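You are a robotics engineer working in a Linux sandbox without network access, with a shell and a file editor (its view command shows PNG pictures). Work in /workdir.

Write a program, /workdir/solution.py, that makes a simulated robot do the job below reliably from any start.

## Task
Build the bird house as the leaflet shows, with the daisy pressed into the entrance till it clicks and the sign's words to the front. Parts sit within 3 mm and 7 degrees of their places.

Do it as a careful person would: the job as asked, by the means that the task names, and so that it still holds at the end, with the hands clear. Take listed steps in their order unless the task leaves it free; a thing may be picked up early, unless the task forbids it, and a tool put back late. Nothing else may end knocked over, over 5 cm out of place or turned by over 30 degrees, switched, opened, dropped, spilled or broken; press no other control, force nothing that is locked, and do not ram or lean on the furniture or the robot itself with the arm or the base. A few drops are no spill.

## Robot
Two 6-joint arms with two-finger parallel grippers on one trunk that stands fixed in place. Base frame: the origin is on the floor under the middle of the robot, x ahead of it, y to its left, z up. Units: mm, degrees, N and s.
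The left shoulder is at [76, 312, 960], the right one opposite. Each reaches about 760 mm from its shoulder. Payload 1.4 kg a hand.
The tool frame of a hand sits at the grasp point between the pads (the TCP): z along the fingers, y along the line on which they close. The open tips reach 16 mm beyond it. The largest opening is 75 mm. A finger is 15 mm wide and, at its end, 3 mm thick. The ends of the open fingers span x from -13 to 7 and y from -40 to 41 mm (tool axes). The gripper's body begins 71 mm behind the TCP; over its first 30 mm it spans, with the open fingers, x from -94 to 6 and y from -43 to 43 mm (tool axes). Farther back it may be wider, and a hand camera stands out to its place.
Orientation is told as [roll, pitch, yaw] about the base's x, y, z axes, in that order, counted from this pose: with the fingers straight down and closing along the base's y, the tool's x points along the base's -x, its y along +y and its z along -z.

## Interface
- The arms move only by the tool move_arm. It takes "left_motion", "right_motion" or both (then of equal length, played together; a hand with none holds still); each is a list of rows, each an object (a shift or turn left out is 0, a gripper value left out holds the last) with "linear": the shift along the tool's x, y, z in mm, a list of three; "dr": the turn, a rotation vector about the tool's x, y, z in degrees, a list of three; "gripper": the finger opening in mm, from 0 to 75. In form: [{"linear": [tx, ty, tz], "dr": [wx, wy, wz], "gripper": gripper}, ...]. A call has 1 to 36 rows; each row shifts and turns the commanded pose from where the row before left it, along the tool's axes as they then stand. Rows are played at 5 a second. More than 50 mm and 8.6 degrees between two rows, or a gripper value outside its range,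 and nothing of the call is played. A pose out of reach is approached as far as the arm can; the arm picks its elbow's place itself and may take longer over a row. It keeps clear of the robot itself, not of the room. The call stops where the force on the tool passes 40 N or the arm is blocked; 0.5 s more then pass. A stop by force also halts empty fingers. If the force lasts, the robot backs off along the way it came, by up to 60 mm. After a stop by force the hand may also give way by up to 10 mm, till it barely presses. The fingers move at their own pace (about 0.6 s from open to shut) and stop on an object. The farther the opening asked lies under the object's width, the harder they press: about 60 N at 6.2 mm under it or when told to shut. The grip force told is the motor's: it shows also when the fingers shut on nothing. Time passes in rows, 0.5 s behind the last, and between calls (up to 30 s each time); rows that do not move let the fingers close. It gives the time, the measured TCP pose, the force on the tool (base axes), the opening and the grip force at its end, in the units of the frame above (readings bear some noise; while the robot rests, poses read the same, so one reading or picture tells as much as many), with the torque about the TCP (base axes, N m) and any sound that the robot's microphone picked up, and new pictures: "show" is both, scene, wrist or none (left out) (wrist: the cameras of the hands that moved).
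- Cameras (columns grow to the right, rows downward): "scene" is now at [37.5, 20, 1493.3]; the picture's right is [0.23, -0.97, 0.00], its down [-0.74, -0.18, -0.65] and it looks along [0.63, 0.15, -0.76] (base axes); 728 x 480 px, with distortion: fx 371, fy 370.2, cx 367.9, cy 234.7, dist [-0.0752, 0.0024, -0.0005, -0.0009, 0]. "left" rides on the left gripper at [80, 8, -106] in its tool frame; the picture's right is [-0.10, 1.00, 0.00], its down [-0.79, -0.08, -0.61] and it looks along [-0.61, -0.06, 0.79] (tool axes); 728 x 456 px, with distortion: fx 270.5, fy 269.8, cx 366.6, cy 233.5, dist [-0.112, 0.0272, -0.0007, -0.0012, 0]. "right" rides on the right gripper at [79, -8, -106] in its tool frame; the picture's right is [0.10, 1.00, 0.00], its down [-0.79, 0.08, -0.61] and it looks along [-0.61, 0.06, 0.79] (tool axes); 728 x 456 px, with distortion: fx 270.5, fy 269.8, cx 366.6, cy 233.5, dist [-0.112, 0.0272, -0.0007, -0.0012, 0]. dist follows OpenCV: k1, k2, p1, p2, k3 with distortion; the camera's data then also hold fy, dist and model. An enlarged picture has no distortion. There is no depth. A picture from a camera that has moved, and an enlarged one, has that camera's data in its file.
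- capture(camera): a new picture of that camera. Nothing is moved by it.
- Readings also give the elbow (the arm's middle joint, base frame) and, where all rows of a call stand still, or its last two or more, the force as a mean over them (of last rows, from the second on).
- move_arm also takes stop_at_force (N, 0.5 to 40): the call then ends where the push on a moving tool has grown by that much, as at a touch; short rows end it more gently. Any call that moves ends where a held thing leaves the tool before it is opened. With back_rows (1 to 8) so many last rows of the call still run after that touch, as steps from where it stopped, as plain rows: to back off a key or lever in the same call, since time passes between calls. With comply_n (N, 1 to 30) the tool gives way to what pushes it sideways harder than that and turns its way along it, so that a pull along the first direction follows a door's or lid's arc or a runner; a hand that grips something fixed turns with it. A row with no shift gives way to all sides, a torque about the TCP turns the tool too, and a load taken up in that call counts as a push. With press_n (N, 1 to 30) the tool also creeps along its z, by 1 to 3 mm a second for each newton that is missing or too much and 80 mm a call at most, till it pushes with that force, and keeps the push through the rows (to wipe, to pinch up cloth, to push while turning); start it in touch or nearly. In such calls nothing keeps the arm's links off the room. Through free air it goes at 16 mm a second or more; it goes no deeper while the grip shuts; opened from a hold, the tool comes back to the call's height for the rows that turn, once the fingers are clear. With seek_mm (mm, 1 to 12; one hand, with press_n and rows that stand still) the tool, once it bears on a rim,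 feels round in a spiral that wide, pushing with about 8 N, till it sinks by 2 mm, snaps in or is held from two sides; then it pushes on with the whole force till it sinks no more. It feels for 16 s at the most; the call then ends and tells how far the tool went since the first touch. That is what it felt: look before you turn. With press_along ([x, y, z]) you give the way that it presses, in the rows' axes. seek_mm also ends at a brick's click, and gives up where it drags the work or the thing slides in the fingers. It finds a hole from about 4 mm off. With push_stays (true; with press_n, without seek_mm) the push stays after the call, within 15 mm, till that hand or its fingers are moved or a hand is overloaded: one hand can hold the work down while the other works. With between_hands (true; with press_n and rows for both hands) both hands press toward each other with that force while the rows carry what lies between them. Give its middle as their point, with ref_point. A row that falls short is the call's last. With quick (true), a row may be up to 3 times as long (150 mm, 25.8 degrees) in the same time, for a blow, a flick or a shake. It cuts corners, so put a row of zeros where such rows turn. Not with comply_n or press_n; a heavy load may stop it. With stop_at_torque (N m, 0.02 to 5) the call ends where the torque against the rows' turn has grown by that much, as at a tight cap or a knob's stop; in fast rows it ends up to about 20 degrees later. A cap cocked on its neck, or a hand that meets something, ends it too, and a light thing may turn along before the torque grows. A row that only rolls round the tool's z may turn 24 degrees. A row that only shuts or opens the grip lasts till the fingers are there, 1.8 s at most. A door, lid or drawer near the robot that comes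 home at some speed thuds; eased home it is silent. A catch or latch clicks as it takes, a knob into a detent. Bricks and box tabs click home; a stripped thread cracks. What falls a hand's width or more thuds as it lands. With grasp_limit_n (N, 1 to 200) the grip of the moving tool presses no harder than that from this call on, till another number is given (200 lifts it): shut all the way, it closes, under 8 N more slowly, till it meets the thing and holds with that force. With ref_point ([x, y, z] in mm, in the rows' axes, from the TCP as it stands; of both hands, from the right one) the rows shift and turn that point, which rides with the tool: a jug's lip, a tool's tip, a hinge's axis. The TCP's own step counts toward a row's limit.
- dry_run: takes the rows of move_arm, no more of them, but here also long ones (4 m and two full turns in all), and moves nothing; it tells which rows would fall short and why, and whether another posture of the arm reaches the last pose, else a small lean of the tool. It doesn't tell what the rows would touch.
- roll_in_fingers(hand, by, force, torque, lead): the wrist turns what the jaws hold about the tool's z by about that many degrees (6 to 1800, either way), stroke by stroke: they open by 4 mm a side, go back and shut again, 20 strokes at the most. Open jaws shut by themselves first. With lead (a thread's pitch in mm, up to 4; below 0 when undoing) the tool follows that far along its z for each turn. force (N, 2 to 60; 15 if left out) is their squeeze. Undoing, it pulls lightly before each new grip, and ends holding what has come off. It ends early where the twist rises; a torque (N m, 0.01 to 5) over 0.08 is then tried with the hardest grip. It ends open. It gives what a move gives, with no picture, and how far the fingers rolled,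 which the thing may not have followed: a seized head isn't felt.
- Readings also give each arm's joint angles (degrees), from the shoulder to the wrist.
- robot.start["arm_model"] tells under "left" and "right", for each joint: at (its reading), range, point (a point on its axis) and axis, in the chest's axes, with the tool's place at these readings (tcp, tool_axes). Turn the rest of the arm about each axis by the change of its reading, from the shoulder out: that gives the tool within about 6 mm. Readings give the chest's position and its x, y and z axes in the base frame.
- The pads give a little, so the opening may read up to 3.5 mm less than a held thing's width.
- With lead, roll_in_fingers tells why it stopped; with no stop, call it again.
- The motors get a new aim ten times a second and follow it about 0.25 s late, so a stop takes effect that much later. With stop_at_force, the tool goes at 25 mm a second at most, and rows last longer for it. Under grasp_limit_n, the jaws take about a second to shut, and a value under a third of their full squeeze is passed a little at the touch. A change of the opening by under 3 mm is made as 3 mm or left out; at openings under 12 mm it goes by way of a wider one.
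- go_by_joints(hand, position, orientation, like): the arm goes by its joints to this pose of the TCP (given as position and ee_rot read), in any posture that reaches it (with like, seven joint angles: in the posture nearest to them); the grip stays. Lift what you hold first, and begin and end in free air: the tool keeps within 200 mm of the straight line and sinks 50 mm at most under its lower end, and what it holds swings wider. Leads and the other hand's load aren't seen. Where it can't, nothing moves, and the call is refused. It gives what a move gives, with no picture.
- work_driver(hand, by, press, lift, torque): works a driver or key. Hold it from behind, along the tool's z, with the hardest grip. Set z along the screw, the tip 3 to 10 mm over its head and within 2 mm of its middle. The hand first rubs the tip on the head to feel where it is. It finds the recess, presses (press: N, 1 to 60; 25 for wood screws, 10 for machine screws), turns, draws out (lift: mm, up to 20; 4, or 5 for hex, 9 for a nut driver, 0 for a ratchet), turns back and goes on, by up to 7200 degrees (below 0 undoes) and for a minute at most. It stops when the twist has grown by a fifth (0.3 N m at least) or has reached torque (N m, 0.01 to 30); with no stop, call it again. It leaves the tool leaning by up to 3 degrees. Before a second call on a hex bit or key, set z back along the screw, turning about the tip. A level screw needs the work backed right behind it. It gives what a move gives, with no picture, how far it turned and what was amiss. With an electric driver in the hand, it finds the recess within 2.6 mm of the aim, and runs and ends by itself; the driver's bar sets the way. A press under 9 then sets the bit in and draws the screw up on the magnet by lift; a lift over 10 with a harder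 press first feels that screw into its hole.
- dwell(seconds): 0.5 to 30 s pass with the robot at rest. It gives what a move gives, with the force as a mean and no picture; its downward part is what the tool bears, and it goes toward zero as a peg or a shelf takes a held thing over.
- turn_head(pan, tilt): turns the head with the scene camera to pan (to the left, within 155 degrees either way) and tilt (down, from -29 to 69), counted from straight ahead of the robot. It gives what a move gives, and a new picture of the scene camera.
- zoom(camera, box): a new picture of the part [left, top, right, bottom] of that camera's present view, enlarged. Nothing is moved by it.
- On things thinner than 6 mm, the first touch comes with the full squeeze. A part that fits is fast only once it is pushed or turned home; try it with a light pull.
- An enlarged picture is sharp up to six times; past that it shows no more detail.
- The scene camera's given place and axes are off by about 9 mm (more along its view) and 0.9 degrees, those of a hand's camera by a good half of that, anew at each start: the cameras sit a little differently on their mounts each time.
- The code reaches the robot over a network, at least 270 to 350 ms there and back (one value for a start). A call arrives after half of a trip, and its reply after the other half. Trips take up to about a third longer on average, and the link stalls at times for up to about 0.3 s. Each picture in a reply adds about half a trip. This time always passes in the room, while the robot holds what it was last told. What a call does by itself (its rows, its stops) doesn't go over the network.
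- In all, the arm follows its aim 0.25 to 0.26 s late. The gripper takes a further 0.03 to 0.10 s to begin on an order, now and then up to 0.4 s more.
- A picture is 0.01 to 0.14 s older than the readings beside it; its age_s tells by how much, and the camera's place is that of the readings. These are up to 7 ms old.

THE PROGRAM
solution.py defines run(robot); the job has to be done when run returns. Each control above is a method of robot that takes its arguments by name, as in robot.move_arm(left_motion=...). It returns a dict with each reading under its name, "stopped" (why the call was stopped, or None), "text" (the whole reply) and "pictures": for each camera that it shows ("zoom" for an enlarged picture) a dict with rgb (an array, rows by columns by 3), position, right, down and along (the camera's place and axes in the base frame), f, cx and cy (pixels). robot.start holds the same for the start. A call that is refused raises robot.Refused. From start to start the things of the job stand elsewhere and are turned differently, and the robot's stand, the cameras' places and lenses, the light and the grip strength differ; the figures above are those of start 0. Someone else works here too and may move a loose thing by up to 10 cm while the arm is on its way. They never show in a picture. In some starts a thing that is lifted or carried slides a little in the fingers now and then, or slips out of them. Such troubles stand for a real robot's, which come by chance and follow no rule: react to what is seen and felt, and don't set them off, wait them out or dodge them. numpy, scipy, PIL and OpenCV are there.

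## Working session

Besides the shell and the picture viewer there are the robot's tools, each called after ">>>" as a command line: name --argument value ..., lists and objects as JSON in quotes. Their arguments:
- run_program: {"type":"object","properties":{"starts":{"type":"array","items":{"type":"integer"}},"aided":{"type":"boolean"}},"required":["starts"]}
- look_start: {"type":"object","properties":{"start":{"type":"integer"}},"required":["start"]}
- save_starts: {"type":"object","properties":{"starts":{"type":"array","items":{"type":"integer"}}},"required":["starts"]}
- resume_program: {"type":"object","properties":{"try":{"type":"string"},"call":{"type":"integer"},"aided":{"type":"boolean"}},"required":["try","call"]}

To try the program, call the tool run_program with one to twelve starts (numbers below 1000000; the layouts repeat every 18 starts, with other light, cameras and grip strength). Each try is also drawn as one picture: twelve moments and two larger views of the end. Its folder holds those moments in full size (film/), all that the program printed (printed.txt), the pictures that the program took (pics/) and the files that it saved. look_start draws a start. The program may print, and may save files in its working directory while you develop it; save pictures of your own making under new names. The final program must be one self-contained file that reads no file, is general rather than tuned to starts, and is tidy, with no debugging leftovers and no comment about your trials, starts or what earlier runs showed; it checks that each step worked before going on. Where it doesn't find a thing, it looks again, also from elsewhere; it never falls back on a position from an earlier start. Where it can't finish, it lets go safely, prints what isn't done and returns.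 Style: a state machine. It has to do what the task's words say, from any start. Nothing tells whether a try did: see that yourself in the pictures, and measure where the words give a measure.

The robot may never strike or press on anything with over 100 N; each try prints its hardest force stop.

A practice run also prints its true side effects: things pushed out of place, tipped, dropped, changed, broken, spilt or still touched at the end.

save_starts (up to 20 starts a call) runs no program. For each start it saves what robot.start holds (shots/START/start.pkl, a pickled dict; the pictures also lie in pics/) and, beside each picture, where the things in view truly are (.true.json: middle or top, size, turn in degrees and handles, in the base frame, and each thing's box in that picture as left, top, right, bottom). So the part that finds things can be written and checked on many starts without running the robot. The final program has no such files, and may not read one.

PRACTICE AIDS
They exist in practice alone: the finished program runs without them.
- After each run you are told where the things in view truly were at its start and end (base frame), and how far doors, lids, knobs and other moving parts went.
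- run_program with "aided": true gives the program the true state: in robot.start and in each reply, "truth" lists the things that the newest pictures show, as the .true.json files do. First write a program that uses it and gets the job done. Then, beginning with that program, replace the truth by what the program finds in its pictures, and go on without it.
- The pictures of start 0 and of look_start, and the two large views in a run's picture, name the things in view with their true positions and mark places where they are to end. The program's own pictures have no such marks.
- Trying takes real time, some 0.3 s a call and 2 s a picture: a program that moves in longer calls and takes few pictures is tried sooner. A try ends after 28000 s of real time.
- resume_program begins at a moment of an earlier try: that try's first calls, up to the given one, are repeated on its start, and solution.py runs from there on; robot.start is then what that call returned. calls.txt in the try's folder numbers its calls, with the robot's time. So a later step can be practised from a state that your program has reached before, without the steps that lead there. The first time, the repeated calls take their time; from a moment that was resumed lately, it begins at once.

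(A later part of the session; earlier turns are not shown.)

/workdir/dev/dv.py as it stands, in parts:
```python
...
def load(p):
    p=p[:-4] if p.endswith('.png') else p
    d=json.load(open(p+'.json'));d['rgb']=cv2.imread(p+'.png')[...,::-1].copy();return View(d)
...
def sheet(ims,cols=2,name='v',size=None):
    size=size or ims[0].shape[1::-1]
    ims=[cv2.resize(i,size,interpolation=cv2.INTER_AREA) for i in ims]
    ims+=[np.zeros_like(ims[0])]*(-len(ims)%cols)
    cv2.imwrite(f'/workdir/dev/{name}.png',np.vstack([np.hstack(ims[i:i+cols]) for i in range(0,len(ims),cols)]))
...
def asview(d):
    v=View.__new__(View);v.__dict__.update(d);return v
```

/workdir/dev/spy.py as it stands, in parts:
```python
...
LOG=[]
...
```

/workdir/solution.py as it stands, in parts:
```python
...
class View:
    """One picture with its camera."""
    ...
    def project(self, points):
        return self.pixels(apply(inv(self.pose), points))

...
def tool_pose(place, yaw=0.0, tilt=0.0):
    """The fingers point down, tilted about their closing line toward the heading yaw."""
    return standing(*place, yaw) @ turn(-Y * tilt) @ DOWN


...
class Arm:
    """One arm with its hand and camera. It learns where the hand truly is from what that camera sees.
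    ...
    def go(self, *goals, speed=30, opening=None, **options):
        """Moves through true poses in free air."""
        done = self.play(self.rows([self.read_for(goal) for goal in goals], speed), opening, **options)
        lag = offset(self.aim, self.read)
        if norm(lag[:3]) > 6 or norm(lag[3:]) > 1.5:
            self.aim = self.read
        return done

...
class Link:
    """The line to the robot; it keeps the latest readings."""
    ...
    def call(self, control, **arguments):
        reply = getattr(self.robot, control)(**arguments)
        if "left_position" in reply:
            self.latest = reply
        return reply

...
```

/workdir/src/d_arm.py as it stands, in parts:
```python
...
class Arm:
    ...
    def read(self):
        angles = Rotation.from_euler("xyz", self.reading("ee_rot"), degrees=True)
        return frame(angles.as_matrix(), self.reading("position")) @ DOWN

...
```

>>> run_program --starts '[2,20]' --aided true

```text
start 2: the program ran to its end; ended at 143 s after 87 calls; force stops 0; side effects: none; picture: runs/008_start2/film.png
truly, at the start (base frame, mm): lawn plate middle [557.0, 98.0, 758.0], turned 179.0 degrees; corner post middle [420.0, 497.0, 812.0], turned -90.0 degrees; corner post middle [420.0, 427.0, 812.0], turned -90.0 degrees; corner post middle [421.0, 357.0, 812.0], turned -90.0 degrees; corner post middle [421.0, 287.0, 812.0], turned -90.0 degrees; side wall middle [510.0, 457.0, 806.0], turned -90.0 degrees; side wall middle [511.0, 327.0, 806.0], turned -90.0 degrees; plain gable middle [620.0, 458.0, 833.0], turned -90.0 degrees; entrance gable middle [621.0, 328.0, 833.0], turned -90.0 degrees; pitched roof middle [615.0, -149.0, 802.0], turned -92.0 degrees; picket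 fence middle [427.0, -103.0, 782.0], turned -92.0 degrees; picket fence middle [423.0, -203.0, 782.0], turned -92.0 degrees; garden sign middle [501.0, -285.0, 800.0], turned -92.0 degrees; wooden bird middle [674.0, -299.0, 778.0], turned -23.0 degrees; daisy ring middle [494.0, -148.0, 768.0], turned 70.0 degrees; art brush middle [390.0, -490.0, 755.0], turned -90.0 degrees
truly, at the end (base frame, mm): lawn plate middle [564.0, 101.0, 758.0], turned -146.0 degrees; corner post middle [420.0, 497.0, 812.0], turned -90.0 degrees; corner post middle [420.0, 427.0, 812.0], turned -90.0 degrees; corner post middle [421.0, 357.0, 812.0], turned -90.0 degrees; corner post middle [518.0, 94.0, 811.0], turned -56.0 degrees; side wall middle [510.0, 457.0, 806.0], turned -90.0 degrees; side wall middle [511.0, 327.0, 806.0], turned -90.0 degrees; plain gable middle [620.0, 458.0, 833.0], turned -90.0 degrees; entrance gable middle [621.0, 328.0, 833.0], turned -90.0 degrees; pitched roof middle [615.0, -149.0, 802.0], turned -92.0 degrees; picket fence middle [427.0, -103.0, 782.0], turned -92.0 degrees; picket fence middle [423.0, -203.0, 782.0], turned -92.0 degrees; garden sign middle [501.0, -285.0, 800.0], turned -92.0 degrees; wooden bird middle [674.0, -299.0, 778.0], turned -23.0 degrees; daisy ring middle [494.0, -148.0, 768.0], turned 70.0 degrees; art brush middle [390.0, -490.0, 755.0], turned -90.0 degrees
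.2  2.2] []
-6 [ -0.13   1.04 -12.15] [ 0.4 -1.3  3.4] []
-9 [  0.55   1.05 -12.06] [ 1.1 -1.8  5.1] []
-12 [ -0.28   1.4  -12.48] [ 0.5 -1.4  5.8] []
-16 [ -0.48   1.43 -12.81] [-3.1  0.7  7.2] []
-20 [ -0.4    1.49 -12.93] [ 0.3 -0.5  9. ] []
-25 [ -0.59   1.3  -13.13] [-0.5 -0.3  9.9] []
[{'name': 'lawn plate', 'centre': [557.0, 98.0, 758.0], 'size': [200.0, 160.0, 16.0], 'yaw': 179.0, 'tilt': 0, 'foot_top_z': [750.0, 766.0]}, {'name': 'corner post', 'centre': [420.0, 497.0, 812.0], 'size': [20.0, 20.0, 111.0], 'yaw': -90.0, 'tilt': 0, 'foot_top_z': [757.0, 868.0]}, {'name': 'corner post', 'centre': [420.0, 427.0, 812.0], 'size': [20.0, 20.0, 111.0], 'yaw': -90.0, 'tilt': 0, 'foot_top_z': [757.0, 868.0]}, {'name': 'corner post', 'centre': [421.0, 357.0, 812.0], 'size': [20.0, 20.0, 111.0], 'yaw': -90.0, 'tilt': 0, 'foot_top_z': [757.0, 868.0]}, {'name': 'corner post', 'centre': [516.0, 119.0, 811.0], 'size': [20.0, 20.0, 111.0], 'yaw': -92.0, 'tilt': 0, 'foot_top_z': [755.0, 866.0]}]
pull [ -0.33   1.28 -12.43] [0.6 0.3 4.1]
[{'name': 'lawn plate', 'centre': [557.0, 98.0, 758.0], 'size': [200.0, 160.0, 16.0], 'yaw': 179.0, 'tilt': 0, 'foot_top_z': [750.0, 766.0]}, {'name': 'corner post', 'centre': [420.0, 497.0, 812.0], 'size': [20.0, 20.0, 111.0], 'yaw': -90.0, 'tilt': 0, 'foot_top_z': [757.0, 868.0]}, {'name': 'corner post', 'centre': [420.0, 427.0, 812.0], 'size': [20.0, 20.0, 111.0], 'yaw': -90.0, 'tilt': 0, 'foot_top_z': [757.0, 868.0]}, {'name': 'corner post', 'centre': [421.0, 357.0, 812.0], 'size': [20.0, 20.0, 111.0], 'yaw': -90.0, 'tilt': 0, 'foot_top_z': [757.0, 868.0]}, {'name': 'corner post', 'centre': [516.0, 119.0, 811.0], 'size': [20.0, 20.0, 111.0], 'yaw': -92.0, 'tilt': 0, 'foot_top_z': [755.0, 866.0]}]
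back [ -0.42   1.31 -13.77] [-3.4  0.8 11.9]
turned 45.0 [-1.9  3.4  7.2] [ 28.9  49.7  62.3  56.1 115.7  65.9]
[{'name': 'lawn plate', 'centre': [564.0, 101.0, 758.0], 'size': [200.0, 160.0, 16.0], 'yaw': -147.0, 'tilt': 0, 'foot_top_z': [750.0, 766.0]}, {'name': 'corner post', 'centre': [420.0, 497.0, 812.0], 'size': [20.0, 20.0, 111.0], 'yaw': -90.0, 'tilt': 0, 'foot_top_z': [757.0, 868.0]}, {'name': 'corner post', 'centre': [420.0, 427.0, 812.0], 'size': [20.0, 20.0, 111.0], 'yaw': -90.0, 'tilt': 0, 'foot_top_z': [757.0, 868.0]}, {'name': 'corner post', 'centre': [518.0, 94.0, 811.0], 'size': [20.0, 20.0, 111.0], 'yaw': -50.0, 'tilt': 1, 'foot_top_z': [755.0, 866.0]}]
expected [557.  98. 766.] 224.0
cpu 2.706269196 calls 87 t 142.5

start 20: the program ran to its end; ended at 149 s after 88 calls; force stops 0; side effects: none; picture: runs/008_start20/film.png
truly, at the start (base frame, mm): lawn plate middle [557.0, 98.0, 758.0], turned 179.0 degrees; corner post middle [420.0, 497.0, 812.0], turned -90.0 degrees; corner post middle [420.0, 427.0, 812.0], turned -90.0 degrees; corner post middle [421.0, 357.0, 812.0], turned -90.0 degrees; corner post middle [421.0, 287.0, 812.0], turned -90.0 degrees; side wall middle [510.0, 457.0, 806.0], turned -90.0 degrees; side wall middle [511.0, 327.0, 806.0], turned -90.0 degrees; plain gable middle [620.0, 458.0, 833.0], turned -90.0 degrees; entrance gable middle [621.0, 328.0, 833.0], turned -90.0 degrees; pitched roof middle [615.0, -149.0, 802.0], turned -92.0 degrees; picket fence middle [427.0, -103.0, 782.0], turned -92.0 degrees; picket fence middle [423.0, -203.0, 782.0], turned -92.0 degrees; garden sign middle [501.0, -285.0, 800.0], turned -92.0 degrees; wooden bird middle [674.0, -299.0, 778.0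], turned -23.0 degrees; daisy ring middle [494.0, -148.0, 768.0], turned 70.0 degrees; art brush middle [390.0, -490.0, 755.0], turned -90.0 degrees
truly, at the end (base frame, mm): lawn plate middle [571.0, 99.0, 758.0], turned -144.0 degrees; corner post middle [420.0, 497.0, 812.0], turned -90.0 degrees; corner post middle [420.0, 427.0, 812.0], turned -90.0 degrees; corner post middle [421.0, 357.0, 812.0], turned -90.0 degrees; corner post middle [525.0, 91.0, 811.0], turned -52.0 degrees; side wall middle [510.0, 457.0, 806.0], turned -90.0 degrees; side wall middle [511.0, 327.0, 806.0], turned -90.0 degrees; plain gable middle [620.0, 458.0, 833.0], turned -90.0 degrees; entrance gable middle [621.0, 328.0, 833.0], turned -90.0 degrees; pitched roof middle [615.0, -149.0, 802.0], turned -92.0 degrees; picket fence middle [427.0, -103.0, 782.0], turned -92.0 degrees; picket fence middle [423.0, -203.0, 782.0], turned -92.0 degrees; garden sign middle [501.0, -285.0, 800.0], turned -92.0 degrees; wooden bird middle [674.0, -299.0, 778.0], turned -23.0 degrees; daisy ring middle [494.0, -148.0, 768.0], turned 70.0 degrees; art brush middle [390.0, -490.0, 755.0], turned -90.0 degrees
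 2.7 -1.   7.1] []
-6 [ 0.21  0.37 -1.17] [ 2.4 -1.1  8.2] []
-9 [ 0.34  1.64 -1.32] [ 0.8 -0.8  8.7] []
-12 [ 0.52  3.55 -1.78] [ 0.  -1.1 11. ] []
-16 [ -0.4    4.86 -11.44] [ 0.6 -1.2  5.1] []
-20 [ -0.42   4.62 -12.34] [-2.3  0.1  6.8] []
-25 [ -0.3    4.61 -12.55] [-0.7 -0.5 10.4] []
[{'name': 'lawn plate', 'centre': [557.0, 98.0, 758.0], 'size': [200.0, 160.0, 16.0], 'yaw': 179.0, 'tilt': 0, 'foot_top_z': [750.0, 766.0]}, {'name': 'corner post', 'centre': [420.0, 497.0, 812.0], 'size': [20.0, 20.0, 111.0], 'yaw': -90.0, 'tilt': 0, 'foot_top_z': [757.0, 868.0]}, {'name': 'corner post', 'centre': [420.0, 427.0, 812.0], 'size': [20.0, 20.0, 111.0], 'yaw': -90.0, 'tilt': 0, 'foot_top_z': [757.0, 868.0]}, {'name': 'corner post', 'centre': [421.0, 357.0, 812.0], 'size': [20.0, 20.0, 111.0], 'yaw': -90.0, 'tilt': 0, 'foot_top_z': [757.0, 868.0]}, {'name': 'corner post', 'centre': [517.0, 119.0, 811.0], 'size': [20.0, 20.0, 111.0], 'yaw': -90.0, 'tilt': 2, 'foot_top_z': [755.0, 867.0]}]
pull [  0.34   3.93 -11.81] [-2.7  0.7  2. ]
[{'name': 'lawn plate', 'centre': [557.0, 98.0, 758.0], 'size': [200.0, 160.0, 16.0], 'yaw': 179.0, 'tilt': 0, 'foot_top_z': [750.0, 766.0]}, {'name': 'corner post', 'centre': [420.0, 497.0, 812.0], 'size': [20.0, 20.0, 111.0], 'yaw': -90.0, 'tilt': 0, 'foot_top_z': [757.0, 868.0]}, {'name': 'corner post', 'centre': [420.0, 427.0, 812.0], 'size': [20.0, 20.0, 111.0], 'yaw': -90.0, 'tilt': 0, 'foot_top_z': [757.0, 868.0]}, {'name': 'corner post', 'centre': [421.0, 357.0, 812.0], 'size': [20.0, 20.0, 111.0], 'yaw': -90.0, 'tilt': 0, 'foot_top_z': [757.0, 868.0]}, {'name': 'corner post', 'centre': [517.0, 119.0, 811.0], 'size': [20.0, 20.0, 111.0], 'yaw': -90.0, 'tilt': 2, 'foot_top_z': [755.0, 867.0]}]
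back [  0.5    4.11 -12.52] [-0.9  0.3 10.7]
turned 45.0 [-1.5  2.2  6.4] [ 29.2  51.5  59.3  57.6 116.3  68.3]
[{'name': 'lawn plate', 'centre': [571.0, 99.0, 758.0], 'size': [200.0, 160.0, 16.0], 'yaw': -144.0, 'tilt': 0, 'foot_top_z': [750.0, 766.0]}, {'name': 'corner post', 'centre': [420.0, 497.0, 812.0], 'size': [20.0, 20.0, 111.0], 'yaw': -90.0, 'tilt': 0, 'foot_top_z': [757.0, 868.0]}, {'name': 'corner post', 'centre': [420.0, 427.0, 812.0], 'size': [20.0, 20.0, 111.0], 'yaw': -90.0, 'tilt': 0, 'foot_top_z': [757.0, 868.0]}, {'name': 'corner post', 'centre': [525.0, 91.0, 811.0], 'size': [20.0, 20.0, 111.0], 'yaw': -48.0, 'tilt': 0, 'foot_top_z': [755.0, 866.0]}]
expected [557.  98. 766.] 224.0
cpu 2.566373027 calls 88 t 147.9
```

```bash
cd /workdir && sed -n 6,62p runs/008_start2/printed.txt | cut -c1-150; sed -n 6,66p runs/008_start20/printed.txt | cut -c1-150; sed -n '22,33p' runs/008_start2/spy.txt | cut -c1-250; grep -v "stopped=None {}$" runs/008_start2*/spy.txt | grep -v zoom | cut -c1-300 | head
```

```text
post [ 0.34 -1.7  -0.68 -0.05  0.2   0.68] 0.8048199925790078 [0.06 0.29 0.39 0.22 0.06 0.23]
settle [-0.06 -0.28  0.49  0.19 -0.06  0.03]
19.3
G [ 0.25  0.36 -0.23  0.06 -0.16 -0.01]
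plate [-0.69 -0.6  -0.07  0.05 -0.04  0.14] 0.97 [0.13 0.25 0.13 0.1  0.06 0.04]
held [-0.54 -0.44 -0.01  0.37  0.38  0.13] 0.8353492301311363 [0.07 0.54 0.7  0.56 0.08 0.23]
plate [ 0.83 -1.03  0.29  0.06  0.06  0.07] 0.96 [0.12 0.25 0.13 0.1  0.06 0.04]
held [ 0.01  0.05 -0.05  0.09 -0.02  0.04] 0.8356517056102634 [0.07 0.54 0.71 0.56 0.09 0.23]
plain descents
[0.59 0.68 6.49] [-0.2  0.4  0. ]
[-0.16  0.81  7.29] [ 0.4 -0.1  0.2]
[-1.14 -0.83  5.42] [0.8 0.1 0.5]
slanted
[-0.41 -0.97  0.23] [ 1.7 -0.9  0.2]
[-1.14 -0.57  1.5 ] [0.5 0.6 0.3]
[-2.3  -1.2   0.31] [ 1.4 -1.  -0.5]
degauss
[-0.76 -0.09  3.26] [-0.1 -1.1 -0.7]
[-0.6   0.55  2.65] [-2.3  0.9  0.3]
[-0.99  0.67  3.16] [-0.3  0.1  1. ]
small steps
[ 1.  0. 15.] [-0.11  0.26  2.85]
[ 2.  0. 15.] [0.33 0.2  3.05]
[ 3.  0. 15.] [ 1.83 -0.27  2.95]
[ 4.  0. 15.] [2.88 0.46 4.24]
[ 3.  0. 15.] [2.63 0.45 4.14]
[ 2.  0. 15.] [1.74 0.72 3.94]
[ 1.  0. 15.] [1.44 0.4  3.84]
[ 0.  0. 15.] [ 0.73 -0.47  2.66]
[-1.  0. 15.] [-0.19 -1.84  0.9 ]
[-2.  0. 15.] [-1.02 -1.79  0.7 ]
[-2.  1. 15.] [-1.55  0.26  2.27]
[-2.  2. 15.] [-1.1   1.05  3.35]
[-2.  3. 15.] [-1.41  2.2   3.53]
[-2.  4. 15.] [-1.27  5.18  4.51]
[-2.  3. 15.] [-1.8   3.81  3.43]
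[-2.  2. 15.] [-2.25  2.05  2.06]
[-2.  1. 15.] [-2.8   0.55  0.79]
[-2.  0. 15.] [-3.26 -1.53  0.11]
[-2. -1. 15.] [-3.27 -2.36  0.3 ]
[-2. -2. 15.] [-3.34 -2.35  0.41]
learn [0. 0. 0.] [-0.95 -2.65  0.21]
learn [0.95 2.65 0.  ] [-0.01  1.12 -0.18]
learn [0.95 1.53 0.  ] [-0.06  0.28 -0.28]
learn [1.01 1.25 0.  ] [ 0.   -0.07 -1.21]
12 [ 0.48  0.02 -2.33] [-1.5  0.4  0.1] []
9 [-0.08  0.2  -2.75] [ 0.7 -0.4  0.3] []
6 [-0.19  1.04 -3.57] [-0.8  0.4  0.2] []
3 [-0.22  0.94 -6.66] [-2.4  0.1  0.4] []
0 [-0.14  0.86 -9.36] [-0.3 -0.6 -0.2] []
-3 [  0.29   0.96 -11.75] [ 1.8 -0.2  2.2] []
-6 [ -0.13   1.04 -12.15] [ 0.4 -1.3  3.4] []
-9 [  0.55   1.05 -12.06] [ 1.1 -1.8  5.1] []
-12 [ -0.28   1.4  -12.48] [ 0.5 -1.4  5.8] []
-16 [ -0.48   1.43 -12.81] [-3.1  0.7  7.2] []
-20 [ -0.4    1.49 -12.93] [ 0.3 -0.5  9. ] []
-25 [ -0.59   1.3  -13.13] [-0.5 -0.3  9.9] []
post [ 0.23 -1.87 -0.56  0.26  0.13  0.24] 0.9327699809736437 [0.09 0.29 0.38 0.22 0.05 0.41]
settle [-0.85  0.34 -0.3  -0.03  0.09 -0.07]
19.1
G [ 0.14  0.6   0.75 -0.09  0.07 -0.28]
plate [ 0.51  0.35  0.44 -0.03  0.17  0.02] 0.9 [0.11 0.26 0.12 0.1  0.06 0.04]
held [-0.27 -0.17 -0.1   0.18  0.14 -0.69] 0.9439142185211509 [0.1  0.62 0.76 0.6  0.05 0.6 ]
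plate [-0.79 -1.12 -0.87  0.11 -0.17  0.14] 0.92 [0.11 0.27 0.12 0.1  0.06 0.04]
held [ 0.08  0.16 -0.    0.21  0.01 -0.51] 0.9367000592593531 [0.1  0.61 0.77 0.59 0.05 0.62]
plain descents
[0.39 0.76 6.6 ] [-0.8  0.  -0.8]
[0.08 1.31 6.79] [-0.1 -0.2  0.1]
[0.19 0.86 6.5 ] [ 0.1 -0.4 -0.4]
slanted
[-0.7  -1.43  0.8 ] [ 1.5 -0.4  0.1]
[-0.71 -1.31  1.3 ] [ 1.5 -1.   0.2]
[-0.1  -2.33  0.88] [ 1.4 -0.9  0.2]
degauss
[-0.96  1.14  4.54] [ 0.5  0.1 -0.2]
[-1.82 -0.93  2.66] [-2.9  1.6 -0.3]
[-1.1   0.05  3.03] [-0.6  0.5  0.1]
small steps
[ 1.  0. 15.] [-0.69  0.04  3.04]
[ 2.  0. 15.] [ 0.2  -0.58  3.15]
[ 3.  0. 15.] [1.03 0.57 4.13]
[ 4.  0. 15.] [2.21 0.42 4.33]
[ 3.  0. 15.] [1.83 0.52 4.63]
[ 2.  0. 15.] [1.42 0.7  4.53]
[ 1.  0. 15.] [0.93 0.89 4.33]
[ 0.  0. 15.] [0.45 1.08 4.34]
[-1.  0. 15.] [-0.88 -0.63  3.15]
[-2.  0. 15.] [-2.62 -0.65  2.47]
[-2.  1. 15.] [-2.42 -0.22  3.37]
[-2.  2. 15.] [-2.42 -0.22  3.27]
[-2.  3. 15.] [-1.7   2.01  4.43]
[-2.  4. 15.] [-2.31  3.97  4.72]
[-2.  3. 15.] [-2.24  3.97  5.01]
[-2.  2. 15.] [-3.04  1.79  3.04]
[-2.  1. 15.] [-2.83  1.6   2.85]
[-2.  0. 15.] [-2.66 -0.64  1.88]
[-2. -1. 15.] [-3.45 -2.15  0.68]
[-2. -2. 15.] [-4.3  -3.18  1.19]
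learn [0. 0. 0.] [ 0.13 -2.02  0.68]
learn [-0.13  2.02  0.  ] [-0.16  0.08  0.39]
learn [0.03 1.94 0.  ] [-0.44  0.49  0.7 ]
learn [0.46 1.45 0.  ] [-0.4  -1.71  0.4 ]
12 [-0.68 -1.51 -0.09] [-2.5  0.3  1.6] []
9 [-0.52 -1.5  -0.1 ] [ 2.  -1.4  3.8] []
6 [-0.61 -1.34 -0.2 ] [ 2.9 -1.7  4.4] []
3 [-0.52 -1.24 -0.41] [ 2.7 -1.5  5.3] []
0 [-0.36 -0.98 -0.53] [ 2.9 -1.8  5.2] []
-3 [-0.38 -0.6  -0.74] [ 2.7 -1.   7.1] []
-6 [ 0.21  0.37 -1.17] [ 2.4 -1.1  8.2] []
-9 [ 0.34  1.64 -1.32] [ 0.8 -0.8  8.7] []
-12 [ 0.52  3.55 -1.78] [ 0.  -1.1 11. ] []
-16 [ -0.4    4.86 -11.44] [ 0.6 -1.2  5.1] []
-20 [ -0.42   4.62 -12.34] [-2.3  0.1  6.8] []
-25 [ -0.3    4.61 -12.55] [-0.7 -0.5 10.4] []
[{'name': 'lawn plate', 'centre': [557.0, 98.0, 758.0], 'size': [200.0, 160.0, 16.0], 'yaw': 179.0, 'tilt': 0, 'foot_top_z': [750.0, 766.0]}, {'name':
pull [  0.34   3.93 -11.81] [-2.7  0.7  2. ]
[{'name': 'lawn plate', 'centre': [557.0, 98.0, 758.0], 'size': [200.0, 160.0, 16.0], 'yaw': 179.0, 'tilt': 0, 'foot_top_z': [750.0, 766.0]}, {'name':
back [  0.5    4.11 -12.52] [-0.9  0.3 10.7]
22 move_arm {'left_motion': 1} t=40.0 p=[423.3, 285.4, 858.5] r=[1.0, -27.1, -1.7] f=[-1.1, 0.6, 0.8] gap=19.3 g=56.3 stopped=None {}
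23 move_arm {'left_motion': 6} t=42.1 p=[421.7, 285.6, 900.3] r=[1.0, -26.6, -1.7] f=[0.8, 0.6, -1.1] gap=19.3 g=55.8 stopped=None {}
24 move_arm {'left_motion': 9} t=44.7 p=[514.0, 114.8, 928.7] r=[-0.1, -27.1, -3.2] f=[-1.2, 1.0, -0.1] gap=19.3 g=56.1 stopped=None {}
25 move_arm {'left_motion': 4} t=46.4 p=[514.7, 114.5, 885.8] r=[-0.1, -27.1, -3.1] f=[-1.6, 1.4, 0.1] gap=19.3 g=55.8 stopped=None {}
26 zoom {'camera': 'left', 'box': [135, 0, 483, 218]}
27 zoom {'camera': 'left', 'box': [213, 65, 493, 240]}
28 move_arm {'left_motion': 1} t=48.7 p=[515.4, 115.0, 883.8] r=[-0.1, -26.7, -3.1] f=[4.4, -1.1, 0.6] gap=19.3 g=55.5 stopped=None {}
29 zoom {'camera': 'left', 'box': [133, 0, 484, 219]}
30 zoom {'camera': 'left', 'box': [213, 65, 493, 240]}
31 move_arm {'left_motion': 1} t=51.0 p=[515.4, 115.6, 883.2] r=[-0.1, -26.6, -3.1] f=[-1.1, -0.5, 0.2] gap=19.3 g=56.4 stopped=None {}
32 move_arm {'left_motion': 8} t=53.5 p=[517.5, 115.2, 875.3] r=[-0.2, -26.9, -3.1] f=[-0.2, 0.4, 0.0] gap=19.3 g=56.0 stopped=None {}
33 move_arm {'left_motion': 8} t=56.0 p=[517.8, 115.8, 876.1] r=[-0.1, -26.8, -3.1] f=[0.4, -0.1, 0.2] gap=19.3 g=55.7 stopped=None {}
runs/008_start2/spy.txt:77 capture {'camera': 'scene'}
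runs/008_start2/spy.txt:80 capture {'camera': 'scene'}
runs/008_start2/spy.txt:83 capture {'camera': 'scene'}
runs/008_start2/spy.txt:87 capture {'camera': 'scene'}
runs/008_start20/spy.txt:78 capture {'camera': 'scene'}
runs/008_start20/spy.txt:81 capture {'camera': 'scene'}
runs/008_start20/spy.txt:84 capture {'camera': 'scene'}
runs/008_start20/spy.txt:88 capture {'camera': 'scene'}
```

```bash
cd /workdir
cat > dev/ex4.py <<'E'

def run(robot):
    link=Link(robot);A={h:Arm(link,h) for h in ('left','right')}
    for h,a in A.items(): a.go(tool_pose([190,a.side*520,1020],a.side*55,0))
    r=link.call('turn_head',pan=0,tilt=52);sv=View(r['pictures']['scene'])
    LOG.append((sv.__dict__,r['truth']))
    for y in (300,0,-300):
        r=link.call('zoom',camera='scene',box=[int(v) for v in np.r_[sv.project(np.array([470,y,780.]))-(121,80),sv.project(np.array([470,y,780.]))+(121,80)]])
        LOG.append((View(r['pictures']['zoom']).__dict__,r['truth']))
E
cat src/*.py dev/ex4.py dev/spy.py > solution.py
```

```text
(no output)
```

>>> run_program --starts '[0,1,2,3,4,5,6,7,8]' --aided true

```text
start 0: the program ran to its end; ended at 9 s after 6 calls; force stops 0; side effects: none; picture: runs/009_start0/film.png
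truly, at the start (base frame, mm): lawn plate middle [487.0, 36.0, 758.0], turned -91.0 degrees; corner post middle [377.0, 444.0, 812.0], turned -96.0 degrees; corner post middle [370.0, 374.0, 812.0], turned -96.0 degrees; corner post middle [362.0, 304.0, 812.0], turned -96.0 degrees; corner post middle [355.0, 235.0, 812.0], turned -96.0 degrees; side wall middle [462.0, 395.0, 806.0], turned -96.0 degrees; side wall middle [449.0, 265.0, 806.0], turned -96.0 degrees; plain gable middle [572.0, 384.0, 833.0], turned -96.0 degrees; entrance gable middle [558.0, 254.0, 833.0], turned -96.0 degrees; pitched roof middle [573.0, -189.0, 802.0], turned -89.0 degrees; picket fence middle [382.0, -154.0, 782.0], turned -89.0 degrees; picket fence middle [385.0, -254.0, 782.0], turned -89.0 degrees; garden sign middle [467.0, -332.0, 800.0], turned -89.0 degrees; wooden bird middle [582.0, -333.0, 779.0], turned -89.0 degrees; daisy ring middle [467.0, -214.0, 768.0], turned -94.0 degrees; art brush middle [340.0, -540.0, 755.0], turned -90.0 degrees
truly, at the end (base frame, mm): lawn plate middle [487.0, 36.0, 758.0], turned -91.0 degrees; corner post middle [377.0, 444.0, 812.0], turned -96.0 degrees; corner post middle [370.0, 374.0, 812.0], turned -96.0 degrees; corner post middle [362.0, 304.0, 812.0], turned -96.0 degrees; corner post middle [355.0, 235.0, 812.0], turned -96.0 degrees; side wall middle [462.0, 395.0, 806.0], turned -96.0 degrees; side wall middle [449.0, 265.0, 806.0], turned -96.0 degrees; plain gable middle [572.0, 384.0, 833.0], turned -96.0 degrees; entrance gable middle [558.0, 254.0, 833.0], turned -96.0 degrees; pitched roof middle [573.0, -189.0, 802.0], turned -89.0 degrees; picket fence middle [382.0, -154.0, 782.0], turned -89.0 degrees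; picket fence middle [385.0, -254.0, 782.0], turned -89.0 degrees; garden sign middle [467.0, -332.0, 800.0], turned -89.0 degrees; wooden bird middle [582.0, -333.0, 779.0], turned -89.0 degrees; daisy ring middle [467.0, -214.0, 768.0], turned -94.0 degrees; art brush middle [340.0, -540.0, 755.0], turned -90.0 degrees
cpu 0.64574639 calls 6 t 7.1

start 1: the program ran to its end; ended at 10 s after 6 calls; force stops 0; side effects: none; picture: runs/009_start1/film.png
truly, at the start (base frame, mm): lawn plate middle [385.0, 25.0, 758.0], turned -6.0 degrees; corner post middle [282.0, 452.0, 812.0], turned -88.0 degrees; corner post middle [284.0, 382.0, 812.0], turned -88.0 degrees; corner post middle [287.0, 312.0, 812.0], turned -88.0 degrees; corner post middle [290.0, 242.0, 812.0], turned -88.0 degrees; side wall middle [373.0, 415.0, 806.0], turned -88.0 degrees; side wall middle [378.0, 286.0, 806.0], turned -88.0 degrees; plain gable middle [483.0, 420.0, 833.0], turned -88.0 degrees; entrance gable middle [488.0, 290.0, 833.0], turned -88.0 degrees; pitched roof middle [490.0, -195.0, 802.0], turned -89.0 degrees; picket fence middle [299.0, -159.0, 782.0], turned -89.0 degrees; picket fence middle [302.0, -259.0, 782.0], turned -89.0 degrees; garden sign middle [384.0, -337.0, 800.0], turned -89.0 degrees; wooden bird middle [458.0, -357.0, 763.0], turned 107.0 degrees; daisy ring middle [386.0, -142.0, 768.0], turned -2.0 degrees; roof board middle [411.0, -241.0, 759.0], turned -89.0 degrees
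truly, at the end (base frame, mm): lawn plate middle [385.0, 25.0, 758.0], turned -6.0 degrees; corner post middle [282.0, 452.0, 812.0], turned -88.0 degrees; corner post middle [284.0, 382.0, 812.0], turned -88.0 degrees; corner post middle [287.0, 312.0, 812.0], turned -88.0 degrees; corner post middle [290.0, 242.0, 812.0], turned -88.0 degrees; side wall middle [373.0, 415.0, 806.0], turned -88.0 degrees; side wall middle [378.0, 286.0, 806.0], turned -88.0 degrees; plain gable middle [483.0, 420.0, 833.0], turned -88.0 degrees; entrance gable middle [488.0, 290.0, 833.0], turned -88.0 degrees; pitched roof middle [490.0, -195.0, 802.0], turned -89.0 degrees; picket fence middle [299.0, -159.0, 782.0], turned -89.0 degrees; picket fence middle [302.0, -259.0, 782.0], turned -89.0 degrees; garden sign middle [384.0, -337.0, 800.0], turned -89.0 degrees; wooden bird middle [458.0, -357.0, 763.0], turned 107.0 degrees; daisy ring middle [386.0, -142.0, 768.0], turned -2.0 degrees; art brush middle [240.0, -540.0, 755.0], turned -90.0 degrees
cpu 0.64928202 calls 6 t 8.5

start 2: the program ran to its end; ended at 9 s after 6 calls; force stops 0; side effects: none; picture: runs/009_start2/film.png
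truly, at the start (base frame, mm): lawn plate middle [557.0, 98.0, 758.0], turned 179.0 degrees; corner post middle [420.0, 497.0, 812.0], turned -90.0 degrees; corner post middle [420.0, 427.0, 812.0], turned -90.0 degrees; corner post middle [421.0, 357.0, 812.0], turned -90.0 degrees; corner post middle [421.0, 287.0, 812.0], turned -90.0 degrees; side wall middle [510.0, 457.0, 806.0], turned -90.0 degrees; side wall middle [511.0, 327.0, 806.0], turned -90.0 degrees; plain gable middle [620.0, 458.0, 833.0], turned -90.0 degrees; entrance gable middle [621.0, 328.0, 833.0], turned -90.0 degrees; pitched roof middle [615.0, -149.0, 802.0], turned -92.0 degrees; picket fence middle [427.0, -103.0, 782.0], turned -92.0 degrees; picket fence middle [423.0, -203.0, 782.0], turned -92.0 degrees; garden sign middle [501.0, -285.0, 800.0], turned -92.0 degrees; wooden bird middle [674.0, -299.0, 778.0], turned -23.0 degrees; daisy ring middle [494.0, -148.0, 768.0], turned 70.0 degrees; art brush middle [390.0, -490.0, 755.0], turned -90.0 degrees
truly, at the end (base frame, mm): lawn plate middle [557.0, 98.0, 758.0], turned 179.0 degrees; corner post middle [420.0, 497.0, 812.0], turned -90.0 degrees; corner post middle [420.0, 427.0, 812.0], turned -90.0 degrees; corner post middle [421.0, 357.0, 812.0], turned -90.0 degrees; corner post middle [421.0, 287.0, 812.0], turned -90.0 degrees; side wall middle [510.0, 457.0, 806.0], turned -90.0 degrees; side wall middle [511.0, 327.0, 806.0], turned -90.0 degrees; plain gable middle [620.0, 458.0, 833.0], turned -90.0 degrees; entrance gable middle [621.0, 328.0, 833.0], turned -90.0 degrees; pitched roof middle [615.0, -149.0, 802.0], turned -92.0 degrees; picket fence middle [427.0, -103.0, 782.0], turned -92.0 degrees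; picket fence middle [423.0, -203.0, 782.0], turned -92.0 degrees; garden sign middle [501.0, -285.0, 800.0], turned -92.0 degrees; wooden bird middle [674.0, -299.0, 778.0], turned -23.0 degrees; daisy ring middle [494.0, -148.0, 768.0], turned 70.0 degrees; art brush middle [390.0, -490.0, 755.0], turned -90.0 degrees
cpu 0.601760984 calls 6 t 7.1

start 3: the program ran to its end; ended at 9 s after 6 calls; force stops 0; side effects: none; picture: runs/009_start3/film.png
truly, at the start (base frame, mm): lawn plate middle [331.0, 16.0, 758.0], turned -99.0 degrees; corner post middle [224.0, 416.0, 812.0], turned -92.0 degrees; corner post middle [221.0, 346.0, 812.0], turned -92.0 degrees; corner post middle [218.0, 276.0, 812.0], turned -92.0 degrees; corner post middle [216.0, 206.0, 812.0], turned -92.0 degrees; side wall middle [312.0, 372.0, 806.0], turned -92.0 degrees; side wall middle [307.0, 242.0, 806.0], turned -92.0 degrees; plain gable middle [422.0, 368.0, 833.0], turned -92.0 degrees; entrance gable middle [417.0, 238.0, 833.0], turned -92.0 degrees; pitched roof middle [436.0, -233.0, 802.0], turned -96.0 degrees; picket fence middle [252.0, -172.0, 782.0], turned -96.0 degrees; picket fence middle [241.0, -271.0, 782.0], turned -96.0 degrees; garden sign middle [311.0, -360.0, 800.0], turned -96.0 degrees; wooden bird middle [425.0, -376.0, 779.0], turned -96.0 degrees; daisy ring middle [325.0, -214.0, 768.0], turned 32.0 degrees; roof board middle [352.0, -269.0, 759.0], turned -96.0 degrees
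truly, at the end (base frame, mm): lawn plate middle [331.0, 16.0, 758.0], turned -99.0 degrees; corner post middle [224.0, 416.0, 812.0], turned -92.0 degrees; corner post middle [221.0, 346.0, 812.0], turned -92.0 degrees; corner post middle [218.0, 276.0, 812.0], turned -92.0 degrees; corner post middle [216.0, 206.0, 812.0], turned -92.0 degrees; side wall middle [312.0, 372.0, 806.0], turned -92.0 degrees; side wall middle [307.0, 242.0, 806.0], turned -92.0 degrees; plain gable middle [422.0, 368.0, 833.0], turned -92.0 degrees; entrance gable middle [417.0, 238.0, 833.0], turned -92.0 degrees; pitched roof middle [436.0, -233.0, 802.0], turned -96.0 degrees; picket fence middle [252.0, -172.0, 782.0], turned -96.0 degrees; picket fence middle [241.0, -271.0, 782.0], turned -96.0 degrees; garden sign middle [311.0, -360.0, 800.0], turned -96.0 degrees; wooden bird middle [425.0, -376.0, 779.0], turned -96.0 degrees; daisy ring middle [325.0, -214.0, 768.0], turned 32.0 degrees; art brush middle [190.0, -590.0, 755.0], turned -90.0 degrees
cpu 0.639189314 calls 6 t 7.5

start 4: the program ran to its end; ended at 12 s after 6 calls; force stops 0; side effects: none; picture: runs/009_start4/film.png
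truly, at the start (base frame, mm): lawn plate middle [410.0, 16.0, 758.0], turned -88.0 degrees; corner post middle [288.0, 426.0, 812.0], turned -93.0 degrees; corner post middle [285.0, 356.0, 812.0], turned -93.0 degrees; corner post middle [282.0, 287.0, 812.0], turned -93.0 degrees; corner post middle [278.0, 217.0, 812.0], turned -93.0 degrees; side wall middle [376.0, 382.0, 806.0], turned -93.0 degrees; side wall middle [370.0, 252.0, 806.0], turned -93.0 degrees; plain gable middle [486.0, 377.0, 833.0], turned -93.0 degrees; entrance gable middle [480.0, 247.0, 833.0], turned -93.0 degrees; pitched roof middle [486.0, -233.0, 802.0], turned -91.0 degrees; picket fence middle [297.0, -188.0, 782.0], turned -91.0 degrees; picket fence middle [295.0, -288.0, 782.0], turned -91.0 degrees; garden sign middle [373.0, -370.0, 800.0], turned -91.0 degrees; wooden bird middle [538.0, -393.0, 778.0], turned -162.0 degrees; daisy ring middle [354.0, -225.0, 768.0], turned -152.0 degrees; roof board middle [405.0, -276.0, 759.0], turned -91.0 degrees
truly, at the end (base frame, mm): lawn plate middle [410.0, 16.0, 758.0], turned -88.0 degrees; corner post middle [288.0, 426.0, 812.0], turned -93.0 degrees; corner post middle [285.0, 356.0, 812.0], turned -93.0 degrees; corner post middle [282.0, 287.0, 812.0], turned -93.0 degrees; corner post middle [278.0, 217.0, 812.0], turned -93.0 degrees; side wall middle [376.0, 382.0, 806.0], turned -93.0 degrees; side wall middle [370.0, 252.0, 806.0], turned -93.0 degrees; plain gable middle [486.0, 377.0, 833.0], turned -93.0 degrees; entrance gable middle [480.0, 247.0, 833.0], turned -93.0 degrees; pitched roof middle [486.0, -233.0, 802.0], turned -91.0 degrees; picket fence middle [297.0, -188.0, 782.0], turned -91.0 degrees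; picket fence middle [295.0, -288.0, 782.0], turned -91.0 degrees; garden sign middle [373.0, -370.0, 800.0], turned -91.0 degrees; wooden bird middle [538.0, -393.0, 778.0], turned -162.0 degrees; daisy ring middle [354.0, -225.0, 768.0], turned -152.0 degrees; art brush middle [240.0, -590.0, 755.0], turned -90.0 degrees
cpu 0.636157304 calls 6 t 9.5

start 5: the program ran to its end; ended at 11 s after 6 calls; force stops 0; side effects: none; picture: runs/009_start5/film.png
truly, at the start (base frame, mm): lawn plate middle [438.0, 105.0, 758.0], turned -94.0 degrees; corner post middle [337.0, 483.0, 812.0], turned -88.0 degrees; corner post middle [339.0, 413.0, 812.0], turned -88.0 degrees; corner post middle [341.0, 343.0, 812.0], turned -88.0 degrees; corner post middle [343.0, 273.0, 812.0], turned -88.0 degrees; side wall middle [428.0, 446.0, 806.0], turned -88.0 degrees; side wall middle [432.0, 316.0, 806.0], turned -88.0 degrees; plain gable middle [538.0, 449.0, 833.0], turned -88.0 degrees; entrance gable middle [542.0, 319.0, 833.0], turned -88.0 degrees; pitched roof middle [516.0, -145.0, 802.0], turned -90.0 degrees; picket fence middle [326.0, -105.0, 782.0], turned -90.0 degrees; picket fence middle [326.0, -205.0, 782.0], turned -90.0 degrees; garden sign middle [406.0, -285.0, 800.0], turned -90.0 degrees; wooden bird middle [521.0, -288.0, 779.0], turned -90.0 degrees; daisy ring middle [412.0, -183.0, 768.0], turned -94.0 degrees; roof board middle [436.0, -190.0, 759.0], turned -90.0 degrees
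truly, at the end (base frame, mm): lawn plate middle [438.0, 105.0, 758.0], turned -94.0 degrees; corner post middle [337.0, 483.0, 812.0], turned -88.0 degrees; corner post middle [339.0, 413.0, 812.0], turned -88.0 degrees; corner post middle [341.0, 343.0, 812.0], turned -88.0 degrees; corner post middle [343.0, 273.0, 812.0], turned -88.0 degrees; side wall middle [428.0, 446.0, 806.0], turned -88.0 degrees; side wall middle [432.0, 316.0, 806.0], turned -88.0 degrees; plain gable middle [538.0, 449.0, 833.0], turned -88.0 degrees; entrance gable middle [542.0, 319.0, 833.0], turned -88.0 degrees; pitched roof middle [516.0, -145.0, 802.0], turned -90.0 degrees; picket fence middle [326.0, -105.0, 782.0], turned -90.0 degrees; picket fence middle [326.0, -205.0, 782.0], turned -90.0 degrees; garden sign middle [406.0, -285.0, 800.0], turned -90.0 degrees; wooden bird middle [521.0, -288.0, 779.0], turned -90.0 degrees; daisy ring middle [412.0, -183.0, 768.0], turned -94.0 degrees; art brush middle [290.0, -490.0, 755.0], turned -90.0 degrees
cpu 0.641262093 calls 6 t 9.2

start 6: the program ran to its end; ended at 9 s after 6 calls; force stops 0; side effects: none; picture: runs/009_start6/film.png
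truly, at the start (base frame, mm): lawn plate middle [396.0, -26.0, 758.0], turned 15.0 degrees; corner post middle [233.0, 387.0, 812.0], turned -86.0 degrees; corner post middle [238.0, 317.0, 812.0], turned -86.0 degrees; corner post middle [243.0, 247.0, 812.0], turned -86.0 degrees; corner post middle [248.0, 177.0, 812.0], turned -86.0 degrees; side wall middle [326.0, 353.0, 806.0], turned -86.0 degrees; side wall middle [335.0, 223.0, 806.0], turned -86.0 degrees; plain gable middle [436.0, 361.0, 833.0], turned -86.0 degrees; entrance gable middle [445.0, 231.0, 833.0], turned -86.0 degrees; pitched roof middle [442.0, -221.0, 799.0], turned -4.0 degrees; picket fence middle [235.0, -210.0, 782.0], turned -90.0 degrees; picket fence middle [235.0, -310.0, 782.0], turned -90.0 degrees; garden sign middle [315.0, -390.0, 800.0], turned -90.0 degrees; wooden bird middle [430.0, -394.0, 779.0], turned -90.0 degrees; daisy ring middle [199.0, -391.0, 768.0], turned 156.0 degrees; roof board middle [345.0, -295.0, 759.0], turned -90.0 degrees
truly, at the end (base frame, mm): lawn plate middle [396.0, -26.0, 758.0], turned 15.0 degrees; corner post middle [233.0, 387.0, 812.0], turned -86.0 degrees; corner post middle [238.0, 317.0, 812.0], turned -86.0 degrees; corner post middle [243.0, 247.0, 812.0], turned -86.0 degrees; corner post middle [248.0, 177.0, 812.0], turned -86.0 degrees; side wall middle [326.0, 353.0, 806.0], turned -86.0 degrees; side wall middle [335.0, 223.0, 806.0], turned -86.0 degrees; plain gable middle [436.0, 361.0, 833.0], turned -86.0 degrees; entrance gable middle [445.0, 231.0, 833.0], turned -86.0 degrees; pitched roof middle [442.0, -221.0, 799.0], turned -4.0 degrees; picket fence middle [235.0, -210.0, 782.0], turned -90.0 degrees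; picket fence middle [235.0, -310.0, 782.0], turned -90.0 degrees; garden sign middle [315.0, -390.0, 800.0], turned -90.0 degrees; wooden bird middle [430.0, -394.0, 779.0], turned -90.0 degrees; daisy ring middle [199.0, -391.0, 768.0], turned 156.0 degrees; art brush middle [190.0, -590.0, 755.0], turned -90.0 degrees
cpu 0.660038742 calls 6 t 7.4

start 7: the program ran to its end; ended at 9 s after 6 calls; force stops 0; side effects: none; picture: runs/009_start7/film.png
truly, at the start (base frame, mm): lawn plate middle [478.0, -51.0, 758.0], turned -11.0 degrees; corner post middle [381.0, 350.0, 812.0], turned -89.0 degrees; corner post middle [382.0, 280.0, 812.0], turned -89.0 degrees; corner post middle [383.0, 210.0, 812.0], turned -89.0 degrees; corner post middle [384.0, 140.0, 812.0], turned -89.0 degrees; side wall middle [472.0, 311.0, 806.0], turned -89.0 degrees; side wall middle [473.0, 181.0, 806.0], turned -89.0 degrees; plain gable middle [582.0, 312.0, 833.0], turned -89.0 degrees; entrance gable middle [583.0, 182.0, 833.0], turned -89.0 degrees; pitched roof middle [575.0, -300.0, 802.0], turned -90.0 degrees; picket fence middle [385.0, -260.0, 782.0], turned -90.0 degrees; picket fence middle [385.0, -360.0, 782.0], turned -90.0 degrees; garden sign middle [465.0, -440.0, 800.0], turned -90.0 degrees; wooden bird middle [650.0, -454.0, 772.0], turned 34.0 degrees; daisy ring middle [350.0, -466.0, 768.0], turned -155.0 degrees; roof board middle [495.0, -345.0, 759.0], turned -90.0 degrees
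truly, at the end (base frame, mm): lawn plate middle [478.0, -51.0, 758.0], turned -11.0 degrees; corner post middle [381.0, 350.0, 812.0], turned -89.0 degrees; corner post middle [382.0, 280.0, 812.0], turned -89.0 degrees; corner post middle [383.0, 210.0, 812.0], turned -89.0 degrees; corner post middle [384.0, 140.0, 812.0], turned -89.0 degrees; side wall middle [472.0, 311.0, 806.0], turned -89.0 degrees; side wall middle [473.0, 181.0, 806.0], turned -89.0 degrees; plain gable middle [582.0, 312.0, 833.0], turned -89.0 degrees; entrance gable middle [583.0, 182.0, 833.0], turned -89.0 degrees; pitched roof middle [575.0, -300.0, 802.0], turned -90.0 degrees; picket fence middle [385.0, -260.0, 782.0], turned -90.0 degrees; picket fence middle [385.0, -360.0, 782.0], turned -90.0 degrees; garden sign middle [465.0, -440.0, 800.0], turned -90.0 degrees; wooden bird middle [650.0, -454.0, 772.0], turned 34.0 degrees; daisy ring middle [350.0, -466.0, 768.0], turned -155.0 degrees; art brush middle [340.0, -640.0, 755.0], turned -90.0 degrees
cpu 0.655899239 calls 6 t 7.8

start 8: the program ran to its end; ended at 9 s after 6 calls; force stops 0; side effects: none; picture: runs/009_start8/film.png
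truly, at the start (base frame, mm): lawn plate middle [533.0, 44.0, 758.0], turned 106.0 degrees; corner post middle [436.0, 457.0, 812.0], turned -86.0 degrees; corner post middle [440.0, 387.0, 812.0], turned -86.0 degrees; corner post middle [445.0, 317.0, 812.0], turned -86.0 degrees; corner post middle [449.0, 247.0, 812.0], turned -86.0 degrees; side wall middle [528.0, 423.0, 806.0], turned -86.0 degrees; side wall middle [536.0, 293.0, 806.0], turned -86.0 degrees; plain gable middle [638.0, 429.0, 833.0], turned -86.0 degrees; entrance gable middle [646.0, 300.0, 833.0], turned -86.0 degrees; pitched roof middle [625.0, -200.0, 802.0], turned -90.0 degrees; picket fence middle [435.0, -160.0, 782.0], turned -90.0 degrees; picket fence middle [435.0, -260.0, 782.0], turned -90.0 degrees; garden sign middle [515.0, -340.0, 800.0], turned -90.0 degrees; wooden bird middle [702.0, -363.0, 772.0], turned -160.0 degrees; daisy ring middle [505.0, -170.0, 768.0], turned -90.0 degrees; art brush middle [390.0, -540.0, 755.0], turned -90.0 degrees
truly, at the end (base frame, mm): lawn plate middle [533.0, 44.0, 758.0], turned 106.0 degrees; corner post middle [436.0, 457.0, 812.0], turned -86.0 degrees; corner post middle [440.0, 387.0, 812.0], turned -86.0 degrees; corner post middle [445.0, 317.0, 812.0], turned -86.0 degrees; corner post middle [449.0, 247.0, 812.0], turned -86.0 degrees; side wall middle [528.0, 423.0, 806.0], turned -86.0 degrees; side wall middle [536.0, 293.0, 806.0], turned -86.0 degrees; plain gable middle [638.0, 429.0, 833.0], turned -86.0 degrees; entrance gable middle [646.0, 300.0, 833.0], turned -86.0 degrees; pitched roof middle [625.0, -200.0, 802.0], turned -90.0 degrees; picket fence middle [435.0, -160.0, 782.0], turned -90.0 degrees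; picket fence middle [435.0, -260.0, 782.0], turned -90.0 degrees; garden sign middle [515.0, -340.0, 800.0], turned -90.0 degrees; wooden bird middle [702.0, -363.0, 772.0], turned -160.0 degrees; daisy ring middle [505.0, -170.0, 768.0], turned -90.0 degrees; art brush middle [390.0, -540.0, 755.0], turned -90.0 degrees
cpu 0.651805669 calls 6 t 7.1
```

```bash
cd /workdir && cat > dev/t1.py <<'E'
exec(open('/workdir/dev/dv.py').read())
ims=[]
for i in (1,3,6,7,8,2):
    L=pickle.load(open(f'runs/009_start{i}/log.pkl','rb'));v=asview(L[0][0]);im=v.rgb[...,::-1].copy()
    for x in (150,170):
        p=v.project(np.array([(x,y,897.) for y in range(-400,401,20)]))
        for q in p: cv2.circle(im,(int(q[0]),int(q[1])),1,(0,0,255),-1)
    ims.append(im)
sheet(ims,2,'v')
E
python3 dev/t1.py
```

```text
(no output)
```

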